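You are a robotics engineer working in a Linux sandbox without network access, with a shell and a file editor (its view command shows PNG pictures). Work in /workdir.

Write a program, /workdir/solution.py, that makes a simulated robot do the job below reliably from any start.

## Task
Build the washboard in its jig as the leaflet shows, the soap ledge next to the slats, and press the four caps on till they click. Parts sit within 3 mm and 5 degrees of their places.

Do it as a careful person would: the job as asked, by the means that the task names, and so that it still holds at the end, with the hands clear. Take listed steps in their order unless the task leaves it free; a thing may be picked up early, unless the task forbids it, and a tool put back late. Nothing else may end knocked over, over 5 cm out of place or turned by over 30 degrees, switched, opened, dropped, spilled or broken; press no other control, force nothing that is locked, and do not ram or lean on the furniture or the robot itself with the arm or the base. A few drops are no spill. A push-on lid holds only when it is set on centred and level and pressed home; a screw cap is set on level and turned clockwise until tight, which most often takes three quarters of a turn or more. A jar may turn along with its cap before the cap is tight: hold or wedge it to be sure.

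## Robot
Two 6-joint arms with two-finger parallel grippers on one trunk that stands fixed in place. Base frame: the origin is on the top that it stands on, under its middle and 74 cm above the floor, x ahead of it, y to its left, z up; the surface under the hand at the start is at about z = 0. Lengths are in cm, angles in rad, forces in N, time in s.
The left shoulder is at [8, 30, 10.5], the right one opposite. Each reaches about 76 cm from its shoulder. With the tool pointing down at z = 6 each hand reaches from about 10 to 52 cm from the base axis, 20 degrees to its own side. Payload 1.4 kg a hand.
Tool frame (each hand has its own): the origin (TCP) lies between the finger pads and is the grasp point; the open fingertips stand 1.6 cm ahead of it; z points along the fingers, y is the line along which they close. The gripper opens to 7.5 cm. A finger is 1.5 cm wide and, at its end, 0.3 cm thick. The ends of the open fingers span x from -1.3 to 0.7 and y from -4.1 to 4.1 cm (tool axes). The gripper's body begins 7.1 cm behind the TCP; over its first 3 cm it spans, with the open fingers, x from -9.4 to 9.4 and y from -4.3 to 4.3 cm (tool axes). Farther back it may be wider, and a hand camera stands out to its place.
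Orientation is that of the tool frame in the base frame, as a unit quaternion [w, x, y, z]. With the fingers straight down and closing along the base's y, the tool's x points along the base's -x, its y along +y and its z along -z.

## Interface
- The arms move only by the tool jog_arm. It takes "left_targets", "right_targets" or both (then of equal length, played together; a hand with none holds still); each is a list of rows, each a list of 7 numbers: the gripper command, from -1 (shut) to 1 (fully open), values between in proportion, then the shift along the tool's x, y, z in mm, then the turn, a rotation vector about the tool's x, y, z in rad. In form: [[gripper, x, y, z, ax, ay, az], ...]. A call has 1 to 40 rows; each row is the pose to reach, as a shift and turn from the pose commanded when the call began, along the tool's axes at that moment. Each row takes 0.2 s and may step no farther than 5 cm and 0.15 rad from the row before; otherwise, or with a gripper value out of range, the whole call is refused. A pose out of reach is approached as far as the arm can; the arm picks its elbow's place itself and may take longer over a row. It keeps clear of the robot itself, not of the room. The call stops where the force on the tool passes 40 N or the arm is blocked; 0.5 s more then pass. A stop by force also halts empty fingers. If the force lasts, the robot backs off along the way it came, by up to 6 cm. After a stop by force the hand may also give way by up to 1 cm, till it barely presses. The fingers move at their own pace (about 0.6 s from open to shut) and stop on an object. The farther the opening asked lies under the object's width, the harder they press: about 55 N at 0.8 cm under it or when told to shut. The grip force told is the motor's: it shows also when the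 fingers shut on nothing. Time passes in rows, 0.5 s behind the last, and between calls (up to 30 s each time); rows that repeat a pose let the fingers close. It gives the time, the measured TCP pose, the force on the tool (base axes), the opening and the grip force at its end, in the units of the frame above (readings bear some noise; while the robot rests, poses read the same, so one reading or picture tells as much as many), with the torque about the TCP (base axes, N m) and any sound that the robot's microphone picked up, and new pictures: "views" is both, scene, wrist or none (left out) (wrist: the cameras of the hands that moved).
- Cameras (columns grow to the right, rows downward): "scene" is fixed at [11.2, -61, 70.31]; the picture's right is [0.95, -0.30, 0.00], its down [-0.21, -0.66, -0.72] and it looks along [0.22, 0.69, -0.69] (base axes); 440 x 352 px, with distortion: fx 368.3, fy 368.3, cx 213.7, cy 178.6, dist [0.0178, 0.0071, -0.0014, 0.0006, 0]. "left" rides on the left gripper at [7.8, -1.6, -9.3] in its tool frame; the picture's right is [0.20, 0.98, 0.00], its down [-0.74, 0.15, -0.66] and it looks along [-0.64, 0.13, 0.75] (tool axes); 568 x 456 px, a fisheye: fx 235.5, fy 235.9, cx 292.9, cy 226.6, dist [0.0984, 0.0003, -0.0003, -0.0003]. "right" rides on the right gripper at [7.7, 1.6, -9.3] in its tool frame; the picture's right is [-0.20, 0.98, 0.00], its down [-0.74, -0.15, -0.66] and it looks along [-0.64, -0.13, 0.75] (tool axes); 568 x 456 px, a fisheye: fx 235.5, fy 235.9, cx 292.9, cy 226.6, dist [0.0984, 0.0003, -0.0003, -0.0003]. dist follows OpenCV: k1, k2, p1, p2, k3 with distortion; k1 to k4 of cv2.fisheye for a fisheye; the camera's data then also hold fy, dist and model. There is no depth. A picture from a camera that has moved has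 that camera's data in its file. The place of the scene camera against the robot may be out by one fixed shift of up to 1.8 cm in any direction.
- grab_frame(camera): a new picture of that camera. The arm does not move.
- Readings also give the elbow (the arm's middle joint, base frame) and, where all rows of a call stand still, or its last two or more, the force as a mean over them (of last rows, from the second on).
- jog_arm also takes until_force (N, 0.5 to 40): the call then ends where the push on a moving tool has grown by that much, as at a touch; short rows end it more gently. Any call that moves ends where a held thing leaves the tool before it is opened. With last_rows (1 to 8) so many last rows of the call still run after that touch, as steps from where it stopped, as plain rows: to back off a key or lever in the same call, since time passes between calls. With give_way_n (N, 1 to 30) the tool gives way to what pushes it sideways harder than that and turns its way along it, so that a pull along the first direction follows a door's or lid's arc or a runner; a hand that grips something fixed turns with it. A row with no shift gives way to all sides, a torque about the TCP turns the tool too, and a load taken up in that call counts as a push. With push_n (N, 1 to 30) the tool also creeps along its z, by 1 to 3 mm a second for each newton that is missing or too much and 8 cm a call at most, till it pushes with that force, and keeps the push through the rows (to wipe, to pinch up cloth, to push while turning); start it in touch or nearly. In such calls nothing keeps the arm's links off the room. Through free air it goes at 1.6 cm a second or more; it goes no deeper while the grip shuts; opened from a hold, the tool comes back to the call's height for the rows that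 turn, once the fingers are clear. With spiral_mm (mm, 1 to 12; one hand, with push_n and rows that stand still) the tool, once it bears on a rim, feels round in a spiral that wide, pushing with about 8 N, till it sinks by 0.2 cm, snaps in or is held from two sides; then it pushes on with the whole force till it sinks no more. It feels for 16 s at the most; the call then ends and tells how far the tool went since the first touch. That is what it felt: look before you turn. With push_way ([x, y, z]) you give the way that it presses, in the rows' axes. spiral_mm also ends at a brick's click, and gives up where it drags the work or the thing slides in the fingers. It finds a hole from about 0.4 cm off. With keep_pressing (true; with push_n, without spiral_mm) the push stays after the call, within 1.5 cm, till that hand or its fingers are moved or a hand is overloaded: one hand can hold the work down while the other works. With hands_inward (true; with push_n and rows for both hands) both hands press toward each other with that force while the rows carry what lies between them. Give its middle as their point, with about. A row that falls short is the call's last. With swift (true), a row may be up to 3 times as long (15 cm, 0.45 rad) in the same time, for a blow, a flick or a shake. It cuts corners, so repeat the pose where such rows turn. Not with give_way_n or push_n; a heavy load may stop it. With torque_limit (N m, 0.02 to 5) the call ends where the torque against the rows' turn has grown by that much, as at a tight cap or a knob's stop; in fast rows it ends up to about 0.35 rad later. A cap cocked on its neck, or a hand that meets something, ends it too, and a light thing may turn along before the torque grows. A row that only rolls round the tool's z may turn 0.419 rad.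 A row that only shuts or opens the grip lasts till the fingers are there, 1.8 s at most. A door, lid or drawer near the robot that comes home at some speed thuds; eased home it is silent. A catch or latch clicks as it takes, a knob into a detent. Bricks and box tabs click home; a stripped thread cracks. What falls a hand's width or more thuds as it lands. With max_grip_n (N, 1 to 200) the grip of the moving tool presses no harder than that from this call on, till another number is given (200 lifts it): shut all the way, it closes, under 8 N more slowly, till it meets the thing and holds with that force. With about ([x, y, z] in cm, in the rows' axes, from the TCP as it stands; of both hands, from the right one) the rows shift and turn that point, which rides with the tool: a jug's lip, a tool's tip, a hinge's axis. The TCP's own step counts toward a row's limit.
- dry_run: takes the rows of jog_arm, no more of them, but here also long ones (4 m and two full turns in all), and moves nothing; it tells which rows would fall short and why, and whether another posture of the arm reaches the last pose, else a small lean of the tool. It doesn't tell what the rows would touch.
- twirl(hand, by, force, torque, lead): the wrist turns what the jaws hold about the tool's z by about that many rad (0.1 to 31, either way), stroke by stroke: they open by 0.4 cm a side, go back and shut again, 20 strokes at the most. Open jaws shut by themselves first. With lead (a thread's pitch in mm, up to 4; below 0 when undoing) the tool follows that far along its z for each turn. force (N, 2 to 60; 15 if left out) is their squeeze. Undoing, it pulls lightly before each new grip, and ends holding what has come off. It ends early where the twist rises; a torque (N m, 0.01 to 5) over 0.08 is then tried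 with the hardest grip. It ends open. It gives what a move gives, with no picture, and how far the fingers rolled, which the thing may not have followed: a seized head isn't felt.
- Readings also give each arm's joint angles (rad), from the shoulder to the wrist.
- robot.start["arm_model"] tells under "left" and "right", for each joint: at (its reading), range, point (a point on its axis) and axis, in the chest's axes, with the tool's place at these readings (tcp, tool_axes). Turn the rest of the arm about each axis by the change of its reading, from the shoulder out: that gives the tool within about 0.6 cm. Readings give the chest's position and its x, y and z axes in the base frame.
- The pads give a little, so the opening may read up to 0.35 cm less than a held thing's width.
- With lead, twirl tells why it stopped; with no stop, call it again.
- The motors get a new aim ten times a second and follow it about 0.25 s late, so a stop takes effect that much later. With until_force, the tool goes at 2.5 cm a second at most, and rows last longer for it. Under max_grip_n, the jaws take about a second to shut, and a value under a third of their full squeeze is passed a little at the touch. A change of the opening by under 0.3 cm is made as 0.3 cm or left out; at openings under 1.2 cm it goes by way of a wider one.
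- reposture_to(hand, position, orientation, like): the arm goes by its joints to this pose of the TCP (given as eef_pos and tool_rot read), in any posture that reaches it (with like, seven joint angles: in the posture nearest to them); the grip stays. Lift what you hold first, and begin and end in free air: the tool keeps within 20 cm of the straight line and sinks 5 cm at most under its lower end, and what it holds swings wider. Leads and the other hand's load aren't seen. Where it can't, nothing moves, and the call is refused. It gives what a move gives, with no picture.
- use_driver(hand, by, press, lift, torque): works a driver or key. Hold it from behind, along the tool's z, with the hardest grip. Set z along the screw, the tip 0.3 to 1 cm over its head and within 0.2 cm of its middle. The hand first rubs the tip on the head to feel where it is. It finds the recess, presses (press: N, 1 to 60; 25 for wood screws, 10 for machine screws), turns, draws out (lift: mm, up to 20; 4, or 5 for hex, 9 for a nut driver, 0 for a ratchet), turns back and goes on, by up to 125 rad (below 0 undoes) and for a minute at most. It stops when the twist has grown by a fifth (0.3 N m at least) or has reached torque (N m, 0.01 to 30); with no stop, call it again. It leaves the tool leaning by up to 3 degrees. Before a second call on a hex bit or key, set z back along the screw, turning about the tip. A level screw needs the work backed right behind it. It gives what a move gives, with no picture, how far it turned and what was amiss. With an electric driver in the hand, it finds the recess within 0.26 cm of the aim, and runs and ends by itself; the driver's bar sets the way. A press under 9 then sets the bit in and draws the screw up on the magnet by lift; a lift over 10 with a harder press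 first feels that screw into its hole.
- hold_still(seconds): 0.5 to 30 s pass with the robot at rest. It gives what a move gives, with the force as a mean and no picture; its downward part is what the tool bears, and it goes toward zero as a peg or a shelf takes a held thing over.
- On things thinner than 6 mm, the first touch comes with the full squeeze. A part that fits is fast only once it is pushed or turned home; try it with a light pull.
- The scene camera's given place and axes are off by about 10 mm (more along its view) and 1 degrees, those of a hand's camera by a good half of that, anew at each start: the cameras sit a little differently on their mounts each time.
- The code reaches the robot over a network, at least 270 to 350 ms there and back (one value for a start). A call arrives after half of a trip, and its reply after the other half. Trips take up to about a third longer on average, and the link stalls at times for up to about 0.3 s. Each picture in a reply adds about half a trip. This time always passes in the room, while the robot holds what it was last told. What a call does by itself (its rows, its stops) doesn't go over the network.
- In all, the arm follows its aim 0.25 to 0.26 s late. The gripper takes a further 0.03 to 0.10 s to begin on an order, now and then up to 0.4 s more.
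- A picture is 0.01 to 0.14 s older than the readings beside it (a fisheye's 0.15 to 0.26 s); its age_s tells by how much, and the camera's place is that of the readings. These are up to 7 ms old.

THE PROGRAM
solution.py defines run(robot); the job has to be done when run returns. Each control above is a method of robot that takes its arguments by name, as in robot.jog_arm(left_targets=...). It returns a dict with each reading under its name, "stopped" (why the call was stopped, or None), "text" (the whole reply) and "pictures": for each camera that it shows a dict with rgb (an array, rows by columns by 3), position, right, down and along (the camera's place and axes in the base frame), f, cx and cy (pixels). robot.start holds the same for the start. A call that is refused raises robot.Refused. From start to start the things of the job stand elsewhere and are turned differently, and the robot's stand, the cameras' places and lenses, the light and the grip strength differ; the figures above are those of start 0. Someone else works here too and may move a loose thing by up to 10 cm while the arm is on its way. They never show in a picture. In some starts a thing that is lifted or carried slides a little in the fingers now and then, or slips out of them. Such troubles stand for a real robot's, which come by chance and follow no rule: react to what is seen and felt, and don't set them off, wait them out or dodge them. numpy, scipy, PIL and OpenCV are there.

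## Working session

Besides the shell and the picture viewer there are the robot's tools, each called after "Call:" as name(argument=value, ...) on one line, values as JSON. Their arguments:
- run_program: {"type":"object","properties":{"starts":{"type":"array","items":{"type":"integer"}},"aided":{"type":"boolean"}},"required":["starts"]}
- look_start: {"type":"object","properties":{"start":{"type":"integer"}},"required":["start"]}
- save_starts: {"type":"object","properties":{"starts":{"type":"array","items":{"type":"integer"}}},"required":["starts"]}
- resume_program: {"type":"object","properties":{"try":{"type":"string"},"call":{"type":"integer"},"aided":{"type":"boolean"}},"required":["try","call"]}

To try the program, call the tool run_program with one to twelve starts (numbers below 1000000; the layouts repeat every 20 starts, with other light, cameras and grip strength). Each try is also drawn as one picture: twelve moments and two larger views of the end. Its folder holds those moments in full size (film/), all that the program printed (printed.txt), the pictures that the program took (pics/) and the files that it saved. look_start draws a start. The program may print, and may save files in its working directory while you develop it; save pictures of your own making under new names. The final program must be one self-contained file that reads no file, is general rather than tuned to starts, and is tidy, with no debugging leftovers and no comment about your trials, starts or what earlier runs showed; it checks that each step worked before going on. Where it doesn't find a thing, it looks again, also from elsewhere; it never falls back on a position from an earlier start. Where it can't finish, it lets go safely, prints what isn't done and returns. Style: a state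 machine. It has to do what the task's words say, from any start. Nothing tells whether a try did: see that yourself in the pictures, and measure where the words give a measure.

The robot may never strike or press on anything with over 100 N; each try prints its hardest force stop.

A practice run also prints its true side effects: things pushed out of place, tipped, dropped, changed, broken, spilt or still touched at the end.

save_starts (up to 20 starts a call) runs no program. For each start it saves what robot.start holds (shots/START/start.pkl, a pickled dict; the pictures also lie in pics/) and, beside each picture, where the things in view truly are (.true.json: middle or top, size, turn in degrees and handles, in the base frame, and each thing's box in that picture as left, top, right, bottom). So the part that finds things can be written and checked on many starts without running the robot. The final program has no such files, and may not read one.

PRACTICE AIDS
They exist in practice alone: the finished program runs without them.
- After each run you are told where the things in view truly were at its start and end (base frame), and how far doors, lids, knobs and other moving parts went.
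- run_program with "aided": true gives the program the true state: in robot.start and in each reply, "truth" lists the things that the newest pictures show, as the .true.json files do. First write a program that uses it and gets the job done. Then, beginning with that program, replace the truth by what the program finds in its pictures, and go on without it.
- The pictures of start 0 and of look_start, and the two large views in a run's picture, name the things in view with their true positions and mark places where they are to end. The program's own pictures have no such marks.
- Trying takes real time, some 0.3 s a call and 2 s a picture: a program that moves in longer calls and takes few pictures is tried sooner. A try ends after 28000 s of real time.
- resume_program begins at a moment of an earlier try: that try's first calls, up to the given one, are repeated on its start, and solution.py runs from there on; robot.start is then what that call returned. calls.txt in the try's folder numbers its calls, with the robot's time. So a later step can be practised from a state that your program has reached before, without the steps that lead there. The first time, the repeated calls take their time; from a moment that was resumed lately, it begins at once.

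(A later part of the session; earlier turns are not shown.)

View /workdir/v/a.png

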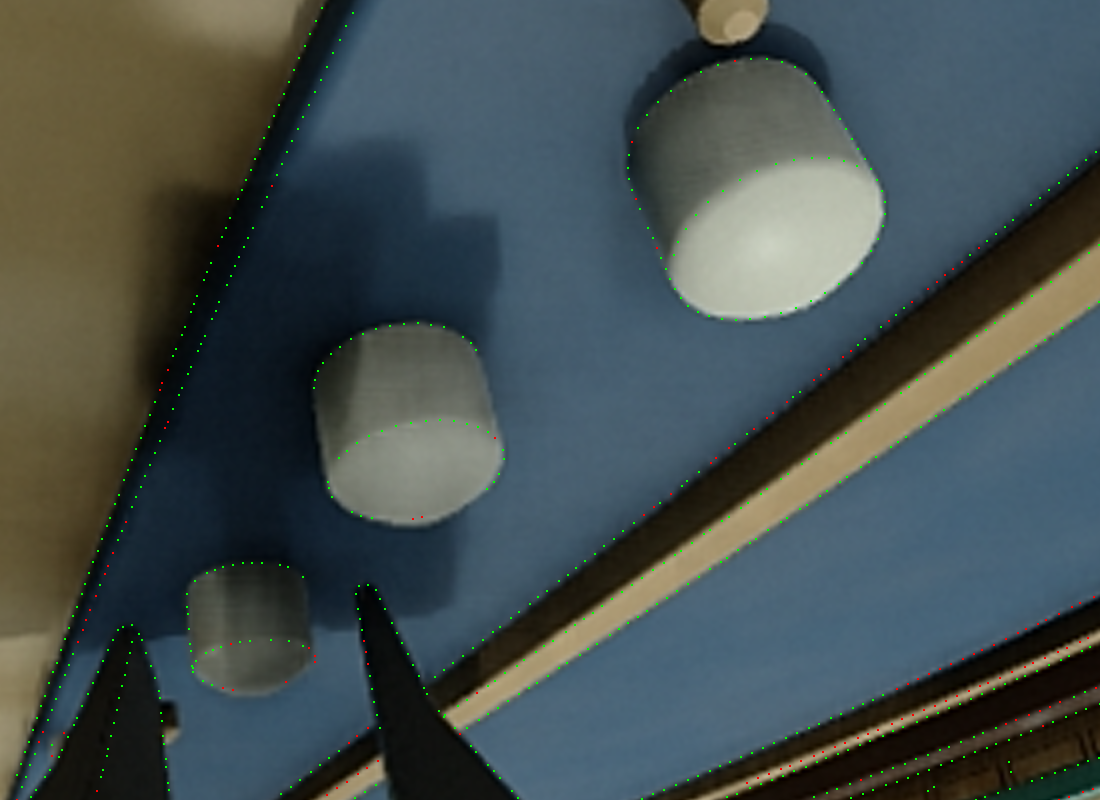

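```bash
cd /workdir && ls && wc -l src/*.py && cat src/p1.py src/p2.py
```

```text
__pycache__
a1.py
a2.py
a3.py
a4.py
ba.py
ba0.pkl
ba1.pkl
ba2.pkl
ba2.py
ba3.py
ba3_1.5.pkl
ba3_2.0.pkl
ba4.py
bag.pkl
bag.py
build.sh
dev.py
devlib.py
devtail.py
dv.py
e1.py
e2.py
e3.py
e4.py
geo.py
kin.py
mk.sh
mont.py
ov.py
pics
runs
set1.pkl
shots
solution.py
src
src_v1
start0
t1.py
t2.py
t3.py
t4.py
t5.py
t6.py
t7.py
t8.py
t9.py
v
viewlib.py
vis.py
wb.py
x1.py
x2.py
z1.py
  238 src/p1.py
  175 src/p2.py
   68 src/p3.py
  148 src/p4.py
  368 src/p5.py
  184 src/p6.py
  183 src/p7.py
 1364 total
"""Builds the washboard in its jig, guided by the hand cameras.

Every part has a solid model. The models' edges are matched to each picture, and a Kalman filter keeps
the places of the parts together with the errors of the arms' readings. A state machine takes the parts
in the leaflet's order: find, grip, carry, seat, let go, check.

Lengths are in cm and angles in rad. A pose is a 4 x 4 matrix. A twist is a shift and a rotation vector
in a pose's own axes. The x axis of a long part runs along it, and its origin is on its underside.
"""
import functools
import itertools
from types import SimpleNamespace

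import cv2
import numpy as np
from scipy.fft import irfft2, rfft2
from scipy.ndimage import gaussian_filter1d
from scipy.optimize import linprog
from scipy.spatial import ConvexHull
from scipy.spatial.transform import Rotation

DEG = np.pi / 180


# ---------------------------------------------------------------- poses

def step(twist):
    """The pose, or stack of poses, that a twist leads to."""
    twist = np.asarray(twist, float)
    out = np.zeros(twist.shape[:-1] + (4, 4))
    turns = Rotation.from_rotvec(twist[..., 3:].reshape(-1, 3).copy()).as_matrix()
    out[..., :3, :3] = turns.reshape(twist.shape[:-1] + (3, 3))
    out[..., :3, 3] = twist[..., :3]
    out[..., 3, 3] = 1
    return out


def pose(x=0., y=0., z=0., roll=0., pitch=0., yaw=0.):
    """The pose of a shift and a rotation vector; arrays give a stack of poses."""
    return step(np.stack(np.broadcast_arrays(x, y, z, roll, pitch, yaw), -1))


def framed(position, rotation):
    return step(np.r_[position, rotation.as_rotvec()])


def inv(frame):
    return np.linalg.inv(frame)


def diff(first, second):
    """The twist that leads from the first pose to the second."""
    between = inv(first) @ second
    turns = Rotation.from_matrix(between[..., :3, :3].reshape(-1, 3, 3)).as_rotvec()
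    return np.concatenate([between[..., :3, 3], turns.reshape(between.shape[:-2] + (3,))], -1)


def apply(frame, points):
    return np.asarray(points, float) @ frame[..., :3, :3].swapaxes(-1, -2) + frame[..., None, :3, 3]


def adjoint(frame):
    """The matrix that takes a twist from the frame's own axes to those it is given in."""
    turn = frame[:3, :3]
    return np.block([[turn, np.cross(frame[:3, 3], turn.T).T], [np.zeros((3, 3)), turn]])


def heading(frame):
    """The angle of the frame about the vertical, told by its y axis."""
    return np.arctan2(-frame[..., 0, 1], frame[..., 1, 1])


def wrap(angle):
    return (angle + np.pi) % (2 * np.pi) - np.pi


def raised(frame, height):
    return pose(z=height) @ frame


def grid(*values):
    """All combinations of the values, one array for each argument."""
    return [column.ravel() for column in np.meshgrid(*values, indexing='ij')]


DOWN = pose(pitch=np.pi)
HALF_TURN = pose(yaw=np.pi)


# ---------------------------------------------------------------- solid models

PAINTS = dict(table=(150, 136, 104), wood=(150, 131, 96), blue=(46, 67, 88), teal=(66, 126, 121),
              mint=(70, 140, 134), plate=(82, 66, 60), yellow=(172, 149, 46), brass=(150, 118, 36),
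              white=(195, 196, 188), black=(42, 44, 44), hole=(8, 16, 16))
PAINT = {name: number for number, name in enumerate(PAINTS)}


def tone(rgb):
    return np.log(np.maximum(rgb, 0) + 12)


COLOURS = np.array(list(PAINTS.values()), float)
TONES = tone(COLOURS)


def box(xs, ys, zs):
    return np.array(list(itertools.product(xs, ys, zs)), float)


def both(size):
    return -size, size


def lathe(x, y, profile, sides=12):
    """A round piece about the vertical through (x, y), from (radius, height) pairs."""
    angle = np.arange(sides) * 2 * np.pi / sides
    rim = np.c_[np.cos(angle), np.sin(angle), np.zeros(sides)] * 2 / (1 + np.cos(np.pi / sides))
    return np.vstack([rim * radius + (x, y, z) for radius, z in profile])


def bar(xs, ys, zs, radius):
    """A box whose upright and upper edges are rounded."""
    points = []
    for (x, sx), (y, sy) in itertools.product(zip(xs, (-1, 1)), zip(ys, (-1, 1))):
        core = np.array([x - sx * radius, y - sy * radius, zs[1] - radius])
        for around, up in zip(*grid(np.linspace(0, np.pi / 2, 4), np.linspace(0, np.pi / 2, 4))):
            way = np.array([sx * np.cos(around) * np.cos(up), sy * np.sin(around) * np.cos(up), np.sin(up)])
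            points.append(core + radius * way)
            if up == 0:
                points.append([*points[-1][:2], zs[0]])
    return np.unique(np.round(points, 9), axis=0)


class Shape:
    """Convex pieces, each given as (corners, paint, weight of its edges), with points along their edges."""

    def __init__(self, pieces):
        self.pieces, rows = [], []
        for corners, paint, weight in pieces:
            hull = ConvexHull(corners)
            _, first, face = np.unique(hull.equations.round(5) + 0., axis=0, return_index=True, return_inverse=True)
            planes = hull.equations[first]
            self.pieces.append((planes, PAINT[paint], corners.min(0), corners.max(0)))
            for (a, m), b in np.ndenumerate(hull.neighbors):
                if face[a] < face[b]:
                    start, end = corners[np.delete(hull.simplices[a], m)]
                    length = np.linalg.norm(end - start)
                    count = max(1, round(length / 0.12))
                    same = np.r_[(end - start) / length, planes[face[a], :3], planes[face[b], :3],
                                 length / count, weight]
                    rows.append(np.c_[np.linspace(start, end, 2 * count + 1)[1::2], np.tile(same, (count, 1))])
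        rows = np.vstack(rows)
        self.points, self.tangent, self.normal_a, self.normal_b = np.split(rows[:, :12], 4, axis=1)
        self.length, self.weight = rows[:, 12], rows[:, 13]
        self.sharp = (self.normal_a * self.normal_b).sum(1) < 0.75
        self.low = np.min([piece[2] for piece in self.pieces], 0)
        self.high = np.max([piece[3] for piece in self.pieces], 0)
        self.outline = self.points[np.unique((self.points / 0.6).round(), axis=0, return_index=True)[1]]

    def distance(self, points, limit):
        """About how far the points, in the shape's axes, lie outside it, up to the limit."""
        out = np.full(len(points), float(limit))
        near = np.flatnonzero(((points > self.low - limit) & (points < self.high + limit)).all(1))
        for planes, _, low, high in self.pieces:
            close = near[((points[near] > low - limit) & (points[near] < high + limit)).all(1)]
            out[close] = np.minimum(out[close], (points[close] @ planes[:, :3].T + planes[:, 3]).max(1))
        return out


STILE_Y = 7.3
STUD_X = (-10.4, 12.8)
SLAT_X = (4.3, 1.3, -1.7, -4.7, -7.7)
NAME_X = 8.75
PLATE_TOP, NOTCH_FLOOR, STILE_TOP, STRIP_TOP, STUD_TOP = 1.8, 2.6, 3.4, 4.3, 5.1
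BOARD_TOP, RAIL_TOP = 0.8, 1.6
CAP_RADIUS, CAP_HALF = 0.9, 0.75


def build_shapes():
    jig = [(box(both(15.25), both(10.47), (0, 1.7)), 'plate', 1)]
    for end, y in itertools.product((-1, 1), both(STILE_Y)):
        jig.append((box((end * 14.07, end * 14.8), (y - 1.98, y + 1.98), (1.7, 2.55)), 'yellow', 1))
        jig += [(box((end * 11.64, end * 14.07), (y + side * 1.26, y + side * 1.98), (1.7, 2.55)), 'yellow', 1)
                for side in (-1, 1)]
    blocks = [(-14, -9.06), (11.52, 14)] + [(x + 1.345, x + 1.655) for x in SLAT_X]
    stile = [(box(both(14), both(1.2), (0, 0.63)), 'wood', 1)]
    stile += [(box(xs, both(1.2), (0.63, 1.48)), 'wood', 1) for xs in blocks]
    for x in STUD_X:
        stile.append((lathe(x, 0, [(0.385, 1.48), (0.385, 2.3), (0.26, 2.42)]), 'brass', 1))
        stile.append((lathe(x, 0, [(0.26, 2.42), (0.26, 3.13), (0.16, 3.25)]), 'brass', 1))
    strip = [(box(both(12.8), both(1.2), (0, 0.85)), 'teal', 1)]
    strip += [(lathe(x, 0, [(0.45, 0.848), (0.45, 0.852)], 16), 'hole', 1) for x in both(11.6)]
    slat = [(box(both(8.5), both(1.3), (0, 0.71)), 'wood', 1),
            (bar(both(5.94), both(0.59), (0.71, 2.09), 0.46), 'wood', 0.3)]
    name = [(box(both(8.5), both(2.7), (0, 0.71)), 'wood', 1),
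            (bar(both(5.93), (-2.53, -1.45), (0.71, 2.05), 0.36), 'wood', 0.3),
            (box(both(5.89), (-1.06, 2.55), (0.71, 0.714)), 'mint', 1)]
    cap = [(lathe(0, 0, [(CAP_RADIUS, -CAP_HALF), (CAP_RADIUS, 0.35), (0.57, CAP_HALF)], 20), 'white', 1),
           (lathe(0, 0, [(0.3, -0.752), (0.3, -0.748)]), 'black', 1)]
    stile_board = [(box(both(15), both(10.5), (0, 0.63)), 'blue', 1)]
    stile_board += [(box((x - 0.48, x + 0.48), both(10), (0.63, 1.48)), 'wood', 1) for x in both(9.03)]
    slat_board = [(box(both(15), both(12), (0, 0.65)), 'blue', 1)]
    slat_board += [(box((-14.3, 15.05), (y - 0.47, y + 0.47), (0.65, 1.5)), 'wood', 1) for y in (-4.3, 10.3)]
    slat_board += [(lathe(x, -9.8, [(0.18, 0.65), (0.18, 1.1)], 8), 'wood', 0) for x in (-11, -6, -1, 4)]
    pieces = {'jig': jig, 'stile board': stile_board, 'slat board': slat_board, 'stile': stile,
              'name board': name, 'slat': slat, 'strip': strip, 'cap': cap}
    return {kind: Shape(parts) for kind, parts in pieces.items()}


def finger_shape(side):
    """A finger in the tool's axes, with its pad at y = 0."""
    levels = [box((0.7, far), (side * inner, side * outer), [z]) for z, far, inner, outer in
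              ((1.6, -0.51, 0, 0.26), (-1.09, -2.84, 0.07, 0.74), (-4.7, -6.1, 0.31, 2.24), (-6.1, -6.1, 0.31, 2.5))]
    return Shape([(np.vstack(levels[i:i + 2]), 'black', weight) for i, weight in enumerate((1, 1, 0))])


SHAPES = build_shapes()
LEAFLET = Shape([(np.vstack([box((16.3, 50), both(30), [0]), box((34, 50), both(30), [30])]), 'white', 0)])
FINGERS = {side: finger_shape(side) for side in (-1, 1)}
PALM = Shape([(box((-5.5, 1.0), both(4.6), (-9, -5.9)), 'black', 0),
              (box((-5, 0.9), both(6.2), (-6.9, -5.9)), 'black', 0),
              (box(both(3), both(3), (-16, -9)), 'black', 0)])
HAND_BACK = np.c_[tuple(grid(np.linspace(-9.4, 9.4, 13), np.linspace(-4.3, 4.3, 7), [-7.1]))]
FINGER_TIP = 1.6
FULL_OPENING = 7.5


def hand_points(opening):
    """Points on the outside of the hand, in the tool's axes."""
    return np.vstack([FINGERS[side].outline + (0, side * opening / 2, 0) for side in (-1, 1)] + [HAND_BACK])


def clearance(items, frames, points, limit):
    """How far the points, carried by each of the frames, stay from the table and the items, up to the limit."""
    points = apply(frames, points)
    flat = points.reshape(-1, 3)
    distances = [shape.distance(apply(inv(frame), flat), limit) for shape, frame in items]
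    return np.min(distances + [np.minimum(flat[:, 2], limit)], 0).reshape(points.shape[:-1]).min(-1)


# ---------------------------------------------------------------- pictures

CLUTTER = 0.12
SAMPLES_PER_CLUE = 6.
PROFILE_STEP = 0.5
FINE_REACH, WIDE_REACH = 4, 30


class Lens:
    """A fisheye lens."""

    def __init__(self, picture):
        self.focal = np.array([picture['f'], picture['fy']])
        self.centre = np.array([picture['cx'], picture['cy']])
        self.size = np.array(picture['rgb'].shape[1::-1])
        self.terms = np.r_[np.array(picture['dist'], float)[::-1], 1]
        self.angles = np.linspace(0, 1.7, 2000)
        self.radii = self.bend(self.angles)

    def bend(self, angle):
        return angle * np.polyval(self.terms, angle * angle)

    def project(self, points):
        across = np.hypot(points[..., 0], points[..., 1]) + 1e-12
        radius = self.bend(np.arctan2(across, points[..., 2]))
        return points[..., :2] * (radius / across)[..., None] * self.focal + self.centre

    def rays(self, pixels):
        flat = (pixels - self.centre) / self.focal
        radius = np.hypot(flat[..., 0], flat[..., 1]) + 1e-12
        angle = np.interp(radius, self.radii, self.angles)
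        return np.concatenate([flat * (np.sin(angle) / radius)[..., None], np.cos(angle)[..., None]], -1)

    def shows(self, pixels, margin=4):
        inside = ((pixels > margin) & (pixels < self.size - 1 - margin)).all(-1)
        return inside & (np.linalg.norm(pixels - self.centre, axis=-1) < 280 - margin)


def sample(image, pixels):
    columns, rows = (pixels[..., i].astype(np.float32) for i in (0, 1))
    return cv2.remap(image, columns, rows, cv2.INTER_CUBIC, borderMode=cv2.BORDER_REPLICATE)


def crosses(origin, reciprocal, low, high):
    """Which rays from the origin pass through the box."""
    a, b = (low - origin) * reciprocal, (high - origin) * reciprocal
    leave = np.maximum(a, b).min(1)
    return (np.minimum(a, b).max(1) <= leave) & (leave > 0)


def cast(rays, items, table):
    """Depth, item number, paint and normal of what each ray from the origin meets. Items are (shape, pose)."""
    up = table[:3, 2]
    depth = np.minimum(table[:3, 3] @ up / np.minimum(rays @ up, -1e-3), 1e4)
    who, paint, normal = np.full(len(rays), -1), np.full(len(rays), PAINT['table']), np.tile(up, (len(rays), 1))
    for number, (shape, frame) in enumerate(items):
        turn = frame[:3, :3]
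        origin, ways = -turn.T @ frame[:3, 3], rays @ turn + 1e-12
        near = np.flatnonzero(crosses(origin, 1 / ways, shape.low, shape.high))
        ways, reciprocal = ways[near], 1 / ways[near]
        for planes, colour, low, high in shape.pieces if len(near) else ():
            close = np.flatnonzero(crosses(origin, reciprocal, low, high))
            slope = ways[close] @ planes[:, :3].T
            meet = -(planes[:, :3] @ origin + planes[:, 3]) / slope
            enter = np.where(slope < 0, meet, -1e9)
            face, enter, leave = enter.argmax(1), enter.max(1), np.where(slope > 0, meet, 1e9).min(1)
            hit = (enter > 0) & (enter < leave) & (enter < depth[near[close]])
            at = near[close[hit]]
            depth[at], who[at], paint[at], normal[at] = enter[hit], number, colour, planes[face[hit], :3] @ turn.T
    return depth, who, paint, normal


def edge_points(lens, shape, frame, spacing):
    """Rows of point, pixel, normal in the picture and weight along the edges that face the camera."""
    towards = inv(frame)[:3, 3] - shape.points
    a, b = (shape.normal_a * towards).sum(1) > 0, (shape.normal_b * towards).sum(1) > 0
    index = np.flatnonzero(((a != b) | (a & b & shape.sharp)) & (shape.weight > 0))
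    points = apply(frame, shape.points[index])
    pixels = lens.project(points)
    along = (lens.project(points + 0.01 * shape.tangent[index] @ frame[:3, :3].T) - pixels) / 0.01
    scale = np.linalg.norm(along, axis=1) + 1e-9
    spaced = np.diff(np.floor(np.cumsum(np.minimum(scale * shape.length[index] / spacing, 1))), prepend=0) > 0
    rows = np.c_[points, pixels, -along[:, 1] / scale, along[:, 0] / scale, shape.weight[index]]
    return rows[spaced & lens.shows(pixels) & (points[:, 2] > 0.5)]


def visible_edges(lens, items, table, wanted, spacing):
    """Samples of the wanted items' edges that the picture should show, with the change of tone across each."""
    found = [edge_points(lens, *items[number], spacing) for number in wanted]
    item, rows = np.repeat(wanted, [len(rows) for rows in found]), np.vstack(found)
    points, pixels, normals = rows[:, :3], rows[:, 3:5], rows[:, 5:7]
    rays = lens.rays(pixels + np.array([-1.6, 1.6, -0.3, 0.3])[:, None, None] * normals)
    depth, who, paint, facing = (values.reshape(4, len(rows), *values.shape[1:])
                                 for values in cast(rays.reshape(-1, 3), items, table))
    distance, spots = np.linalg.norm(points, axis=1), rays * depth[..., None]

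    def one_face(a, b):
        level = np.abs(((spots[a] - spots[b]) * facing[a]).sum(1)) < 0.08
        return (paint[a] == paint[b]) & ((facing[a] * facing[b]).sum(1) > 0.8) & level

    def one_side(a, b):
        close = np.abs(depth[a] - depth[b]) < 0.06 * distance
        return one_face(a, b) | ((who[a] == who[b]) & (paint[a] == paint[b]) & close & (paint[0] != paint[1]))

    keep = np.minimum(depth[2], depth[3]) > 0.99 * distance - 0.05
    keep &= ~one_face(0, 1) & ~one_face(2, 3) & one_side(0, 2) & one_side(1, 3)
    behind = depth[:2] > 1.01 * distance + 0.25
    upward = np.clip(facing[:2] @ table[:3, 2], -0.3, 1)
    light = (0.42 + 0.58 * upward) * np.where(behind, 0.5 + 0.32 * upward[::-1], 1)
    tones = tone(COLOURS[paint[:2]] * light[..., None])
    change = tones[1] - tones[0]
    weight = rows[:, 7] * np.clip(np.linalg.norm(change, axis=1) / 0.5, 0.3, 1)
    doubt = np.where(((who[:2] < 0) & (depth[:2] > distance + 5)).any(0), 3., 1.)
    slope = np.stack([((lens.project(points + nudge) - pixels) * normals).sum(1) / 1e-3
                      for nudge in np.eye(3) * 1e-3], 1)
    return SimpleNamespace(item=item[keep], point=points[keep], pixel=pixels[keep], normal=normals[keep],
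                           weight=weight[keep], slope=slope[keep], change=change[keep], doubt=doubt[keep])


def edge_candidates(image, edges, reach):
    """Where, within reach along each sample's normal, the picture has a fitting edge, and how well it fits."""
    offsets = np.arange(-reach - 3, reach + 3.01, PROFILE_STEP)
    line = edges.pixel[:, None] + offsets[:, None] * edges.normal[:, None]
    tangent = edges.normal[:, None, ::-1] * (1, -1)
    profile = sum(sample(image, line + k * tangent) for k in (-1, 0, 1)) / 3
    steep = np.linalg.norm(gaussian_filter1d(profile, 0.7 / PROFILE_STEP, axis=1, order=1)[:, 6:-6], axis=2)
    tones = tone(gaussian_filter1d(profile, 0.7 / PROFILE_STEP, axis=1))
    change, expected = tones[:, 10:-2] - tones[:, 2:-10], 0.9 * edges.change[:, None]
    miss = (change - expected) / edges.doubt[:, None, None]
    tolerance = 0.05 + 0.5 * expected.std(2) + 0.1 * np.abs(change.mean(2))
    match = np.exp(-0.5 * (miss.var(2) / tolerance ** 2 + (miss.mean(2) / 0.55) ** 2))
    size = (change ** 2).sum(2)
    crest = (steep[:, 1:-1] > steep[:, :-2]) & (steep[:, 1:-1] >= steep[:, 2:])
    quality = np.where(crest, (match * size / (size + 0.04))[:, 1:-1], 0)
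    best, row = np.argsort(-quality, 1)[:, :6 if reach > 8 else 3], np.arange(len(quality))[:, None]
    a, b, c = (steep[row, best + k] for k in range(3))
    fine = np.clip(0.5 * (a - c) / np.minimum(a - 2 * b + c, -1e-9), -1, 1)
    return -reach + PROFILE_STEP * (best + 1 + fine), quality[row, best]


def twist_rows(edges, chosen, frame):
    """How the chosen samples move along their normals with a twist of the frame that carries them."""
    slope, turn = edges.slope[chosen], frame[:3, :3]
    return np.c_[slope @ turn, np.cross(edges.point[chosen] - frame[:3, 3], slope) @ turn]


def anneal(rows, weight, offsets, quality, mean, root, guess, reach):
    """Fits a state to edge candidates, from many beginnings and with an ever narrower kernel.

    The state's prior has the given mean and the covariance root @ root.T; rows @ state are the samples'
    offsets. Returns the new mean and root, and how well each sample is met.
    """
    spread = rows @ root
    size, modes = np.linalg.eigh(spread.T @ spread / len(rows))
    strong = np.flatnonzero(size > 1e-5)[-14 if reach > FINE_REACH else 0:]
    size, modes = np.sqrt(size[strong]), modes[:, strong]
    spread, offsets = spread @ modes, offsets - (rows @ mean)[:, None]
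    unit = np.eye(len(size))
    first = np.linalg.solve(spread.T @ spread + unit, spread.T @ (rows @ (guess - mean)))
    beginnings = np.random.default_rng(0).normal(size=(min(48, int(reach ** 2) // 6), len(size)))
    tries = first + np.r_[np.zeros((1, len(size))), beginnings * np.minimum(1, reach / 5 / size)]
    for width in np.geomspace(0.4 * reach, max(0.7, reach / 14), 8):
        pull = quality * np.exp(-0.5 * ((offsets - (tries @ spread.T)[..., None]) / width) ** 2)
        total = pull.sum(2)
        trust = weight * total / (total + CLUTTER) / (SAMPLES_PER_CLUE * width ** 2)
        aim = (pull * offsets).sum(2) / (total + 1e-12)
        information = (spread.T * trust[:, None]) @ spread + unit
        tries = np.linalg.solve(information, ((trust * aim) @ spread)[..., None])[..., 0]
    total = (quality * np.exp(-0.5 * ((offsets - (tries @ spread.T)[..., None]) / width) ** 2)).sum(2)
    best = np.argmax(np.log1p(total / CLUTTER) @ weight / SAMPLES_PER_CLUE - 0.5 * (tries ** 2).sum(1))
    shrink = np.linalg.cholesky(np.linalg.inv(information[best])) - unit
    return (mean + root @ (modes @ tries[best]), root + root @ modes @ shrink @ modes.T,
            total[best] / (total[best] + CLUTTER))
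```

```bash
cd /workdir && cat src/p3.py src/p4.py
```

```text
# ---------------------------------------------------------------- the arms' kinematics

JOINTS = [0, 1, 3, 4, 5, 6]
LEAST_ELBOW_BEND = 0.4
WOBBLE = np.r_[[0.15] * 3, [0.006] * 3]
ARM_ERRORS = np.r_[[0.01] * 6, [0.3] * 3, [0.008] * 3, [0.008] * 4, [0.3] * 3, [0.04] * 3, WOBBLE]


class Chain:
    """Forward and inverse kinematics of one arm, for stacks of joint angles or poses."""

    def __init__(self, model, chest):
        self.home, self.limits = np.array(model['at'])[JOINTS], np.array(model['range'])[JOINTS]
        self.limits[2, 0] = LEAST_ELBOW_BEND
        self.points, axes = np.array(model['point'])[JOINTS] + chest, np.array(model['axis'])[JOINTS]
        self.axes = axes / np.linalg.norm(axes, axis=1)[:, None]
        self.tool = framed(np.array(model['tcp']) + chest, Rotation.from_matrix(np.array(model['tool_axes']).T))
        self.roll_sense = np.sign(self.axes[5] @ self.tool[:3, 2])
        self.screws = np.zeros((6, 4, 4))
        self.screws[:, :3, :3] = np.cross(np.eye(3), self.axes[:, None])
        self.screws[:, :3, 3] = np.cross(self.points, self.axes)

    def forward(self, angles):
        """The tool's poses, their Jacobians in the tool's axes, and a point on each joint's axis."""
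        frame, axes, points = np.tile(np.eye(4), (len(angles), 1, 1)), [], []
        for screw, axis, point, angle in zip(self.screws, self.axes, self.points, (angles - self.home).T):
            axes.append(frame[:, :3, :3] @ axis)
            points.append(frame[:, :3, :3] @ point + frame[:, :3, 3])
            angle = angle[:, None, None]
            frame = frame @ (np.eye(4) + np.sin(angle) * screw + (1 - np.cos(angle)) * (screw @ screw))
        frame, axes, points = frame @ self.tool, np.stack(axes, 1), np.stack(points, 1)
        columns = [np.cross(axes, frame[:, None, :3, 3] - points) @ frame[:, :3, :3], axes @ frame[:, :3, :3]]
        return frame, np.concatenate(columns, 2).swapaxes(1, 2), points

    def solve(self, poses):
        """Joint angles for the poses, and how far these stay from their limits (below 0 if out of reach)."""
        poses = poses.reshape(-1, 4, 4)
        home_wrist = inv(self.tool) @ np.r_[self.points[5], 1]
        wrist = (poses @ home_wrist)[:, :2] - self.points[0, :2]
        bearing = np.arctan2(wrist[:, 1], wrist[:, 0])
        angles = np.tile([0, 0.5, 1.2, 1.2, np.pi / 2, 0], (len(poses), 1))
        angles[:, 0] = bearing * self.axes[0, 2]
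        angles[:, 5] = wrap(bearing - heading(poses)) * self.roll_sense
        scale = np.r_[1, 1, 1, 20, 20, 20]
        busy, miss = np.arange(len(poses)), np.zeros(len(poses))
        for _ in range(14):
            frame, jacobian, _ = self.forward(angles[busy])
            error, jacobian = diff(frame, poses[busy]) * scale, jacobian * scale[:, None]
            miss[busy] = np.abs(error).max(1)
            back = jacobian.swapaxes(1, 2)
            change = np.linalg.solve(back @ jacobian + 0.1 * np.eye(6), back @ error[..., None])[..., 0]
            angles[busy] += change / np.maximum(1, np.abs(change).max(1, keepdims=True) / 0.5)
            busy = busy[miss[busy] > 1e-3]
            if not len(busy):
                break
        angles[:, 5] = wrap(angles[:, 5])
        slack = np.minimum(angles - self.limits[:, 0], self.limits[:, 1] - angles).min(1)
        return angles, np.where(miss < 0.01, slack, -1)

    def error_basis(self, frame):
        """How each of the arm's errors twists the tool: joint zeros, mounting, sag, the hand's seat, wobble."""
        _, (jacobian,), (points,) = self.forward(self.solve(frame)[0])
        tip, axes = frame[:3, 3], frame[:3, :3] @ jacobian[3:]
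        loads = ((points[2] + 2 * points[3] + tip) / 4, (2 * points[3] + tip) / 3, (points[3] + tip) / 2, tip)
        sag = [jacobian[:, j] * np.cross(axes[:, j], load - points[j])[2] / 20 for j, load in enumerate(loads, 1)]
        return np.c_[jacobian, adjoint(inv(frame) @ pose(*self.points[0])), np.array(sag).T, np.eye(6), np.eye(6)]


# ---------------------------------------------------------------- moving an arm

ROW_SHIFT, ROW_TURN = 3.0, 0.11
DITHER = np.array([6, 13, 13, 11, 10, 12]) * 1e-3


class Trouble(Exception):
    """A step did not go as planned."""


def camera_pose(picture):
    return framed(picture['position'], Rotation.from_matrix(np.c_[picture['right'], picture['down'], picture['along']]))


def between(start, end, shares, turn=None):
    """Poses on the straight way between two poses, turning about the vertical by the given angle."""
    turn = wrap(heading(end) - heading(start)) if turn is None else turn
    first, last = np.eye(4), np.eye(4)
    first[:3, :3], last[:3, :3] = start[:3, :3], end[:3, :3]
    rest = diff(first, pose(yaw=-turn) @ last)
    poses = pose(yaw=shares * turn) @ first @ step(shares[:, None] * rest)
    poses[:, :3, 3] = start[:3, 3] + shares[:, None] * (end - start)[:3, 3]
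    return poses


class Arm:
    """One arm: its readings, the pose last commanded, and the estimate of where its hand truly is."""

    def __init__(self, robot, name, first_slot):
        self.robot, self.name, self.heard, self.load = robot, name, '', None
        self.chain = Chain(robot.start['arm_model'][name], np.array(robot.start['chest position']))
        self.take(robot.start)
        self.lens = Lens(robot.start['pictures'][name])
        self.eye = self.stated_eye = inv(self.read) @ camera_pose(robot.start['pictures'][name])
        self.command = self.last_look = self.read
        self.lag, self.opening, self.errors = np.eye(4), FULL_OPENING, np.zeros(len(ARM_ERRORS))
        self.error_slot = first_slot + np.arange(len(ARM_ERRORS))
        self.eye_slot = first_slot + len(ARM_ERRORS) + np.arange(6)

    def take(self, reply):
        w, x, y, z = reply[self.name + '_tool_rot']
        self.read = framed(reply[self.name + '_eef_pos'], Rotation.from_quat([x, y, z, w]))
        self.width, self.push = reply[self.name + '_width'], reply[self.name + '_contact_force'][2]
        self.push = reply.get(self.name + '_mean force', (0, 0, self.push))[2]
        self.heard += reply.get('heard') or ''

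    def memory(self, read):
        """How much of the wobble seen in the last picture still holds at this reading."""
        moved = np.linalg.norm(diff(self.last_look, read) * (1, 1, 1, 20, 20, 20))
        return 1.0 if moved < 0.02 else 0.96 * np.exp(-moved / 30)

    def error(self, read):
        basis = self.chain.error_basis(read)
        basis[:, -6:] *= self.memory(read)
        return step(basis @ self.errors)

    @property
    def tool(self):
        return self.read @ self.error(self.read)

    def reading_for(self, tool):
        return tool @ inv(self.error(tool @ inv(self.error(tool))))

    def holds(self, kind):
        return -0.45 < self.width - HANDLING[kind].width < 0.25

    def play(self, poses):
        """Commands the poses, one to a row."""
        while len(poses):
            twists = diff(self.command, poses[:40])
            count = max(1, int(np.cumprod(np.linalg.norm(twists[:, 3:], axis=1) < 1.6).sum()))
            grip = 2 * self.opening / FULL_OPENING - 1
            rows = [[float(grip), *(twist * (10, 10, 10, 1, 1, 1)).tolist()] for twist in twists[:count]]
            reply = self.robot.jog_arm(**{self.name + '_targets': rows})
            self.take(reply)
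            if reply['stopped']:
                self.command = self.read @ inv(self.lag)
                raise Trouble(reply['stopped'])
            self.command, poses = poses[count - 1], poses[count:]
            if self.load and not self.holds(self.load.kind):
                raise Trouble('the part has left the fingers')

    def line(self, start, end, pace=1.0):
        """Rows from one pose to another that start and end gently and turn the way the wrist can."""
        (first, last), _ = self.chain.solve(np.array([start, end]))
        swing = (last - first)[0] * self.chain.axes[0, 2] - (last - first)[5] * self.chain.roll_sense
        turn = swing + wrap(heading(end) - heading(start) - swing)
        twist = diff(start, end)
        length = max(np.linalg.norm(twist[:3]) / ROW_SHIFT, max(abs(turn), np.linalg.norm(twist[3:])) / ROW_TURN)
        speed = np.minimum(1, np.convolve(np.ones(int(length / pace) + 2), np.ones(3) / 3))[:-1]
        return between(start, end, np.cumsum(speed) / speed.sum(), turn)

    def way(self, stops, pace=1.0):
        """Rows that take the tool through the true poses in straight lines."""
        aims = [self.command] + [self.reading_for(stop) @ inv(self.lag) for stop in stops]
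        return self.within_limits(np.concatenate([self.line(start, end, pace) for start, end in zip(aims, aims[1:])]))

    def within_limits(self, rows):
        """The rows, bent where they would bring a joint near its limit."""
        allowed = self.chain.forward(np.clip(self.chain.solve(rows)[0], *(self.chain.limits + (0.07, -0.07)).T))[0]
        if np.abs(allowed - rows)[:, :3, 3].max() > 7:
            raise Trouble('the way is out of reach')
        return allowed

    def shaken(self, poses, strength):
        """The poses with the joints rocked to and fro, which frees them of their friction."""
        rock = (strength * (-1.) ** np.arange(len(poses)))[:, None] * DITHER
        return poses @ step(rock @ self.chain.forward(self.chain.solve(poses[-1])[0])[1][0].T)

    def move(self, *stops, pace=1.0, settle=False):
        """Moves through free air. With settle, the arm is shaken to rest on the last pose."""
        rows = self.way(stops, pace)
        strength = np.r_[np.linspace(1.1, 0.35, 10 if settle else 0), 0, 0]
        self.play(np.r_[rows, self.shaken(np.tile(rows[-1], (len(strength), 1, 1)), strength)])
        if settle:
            self.lag = self.lag @ step(0.5 * diff(self.command @ self.lag, self.read))

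    def grip(self, opening):
        self.opening = opening
        self.play(np.tile(self.command, (3, 1, 1)))

    def picture(self):
        reply = self.robot.grab_frame(camera=self.name)
        picture = reply['pictures'][self.name]
        self.heard += reply.get('heard') or ''
        self.read = camera_pose(picture) @ inv(self.stated_eye)
        return SimpleNamespace(arm=self, image=picture['rgb'].astype(np.float32), read=self.read, width=self.width,
                               basis=self.chain.error_basis(self.read))

    def sees(self, tools, points):
        """Which of the points the camera shows past the open fingers, for each pose of the tool."""
        local = apply(inv(tools @ self.eye), points)
        pixels = self.lens.project(local)
        columns, rows = (np.clip(pixels[..., i] / 4, 0, self.lens.size[i] // 4 - 1).astype(int) for i in (0, 1))
        return self.lens.shows(pixels, 12) & self.free_view[rows, columns]

    def free_view(self):
        rows, columns = np.indices(self.lens.size[::-1] // 4)
        rays = self.lens.rays(4. * np.c_[columns.ravel(), rows.ravel()])
        hand = [(shape, inv(self.eye) @ frame) for shape, frame in hand_items(FULL_OPENING)]
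        return (cast(rays, hand, pose(z=-1e3))[1] < 0).reshape(rows.shape)


def hand_items(width):
    return [(FINGERS[side], pose(y=side * width / 2)) for side in (-1, 1)] + [(PALM, np.eye(4))]
```

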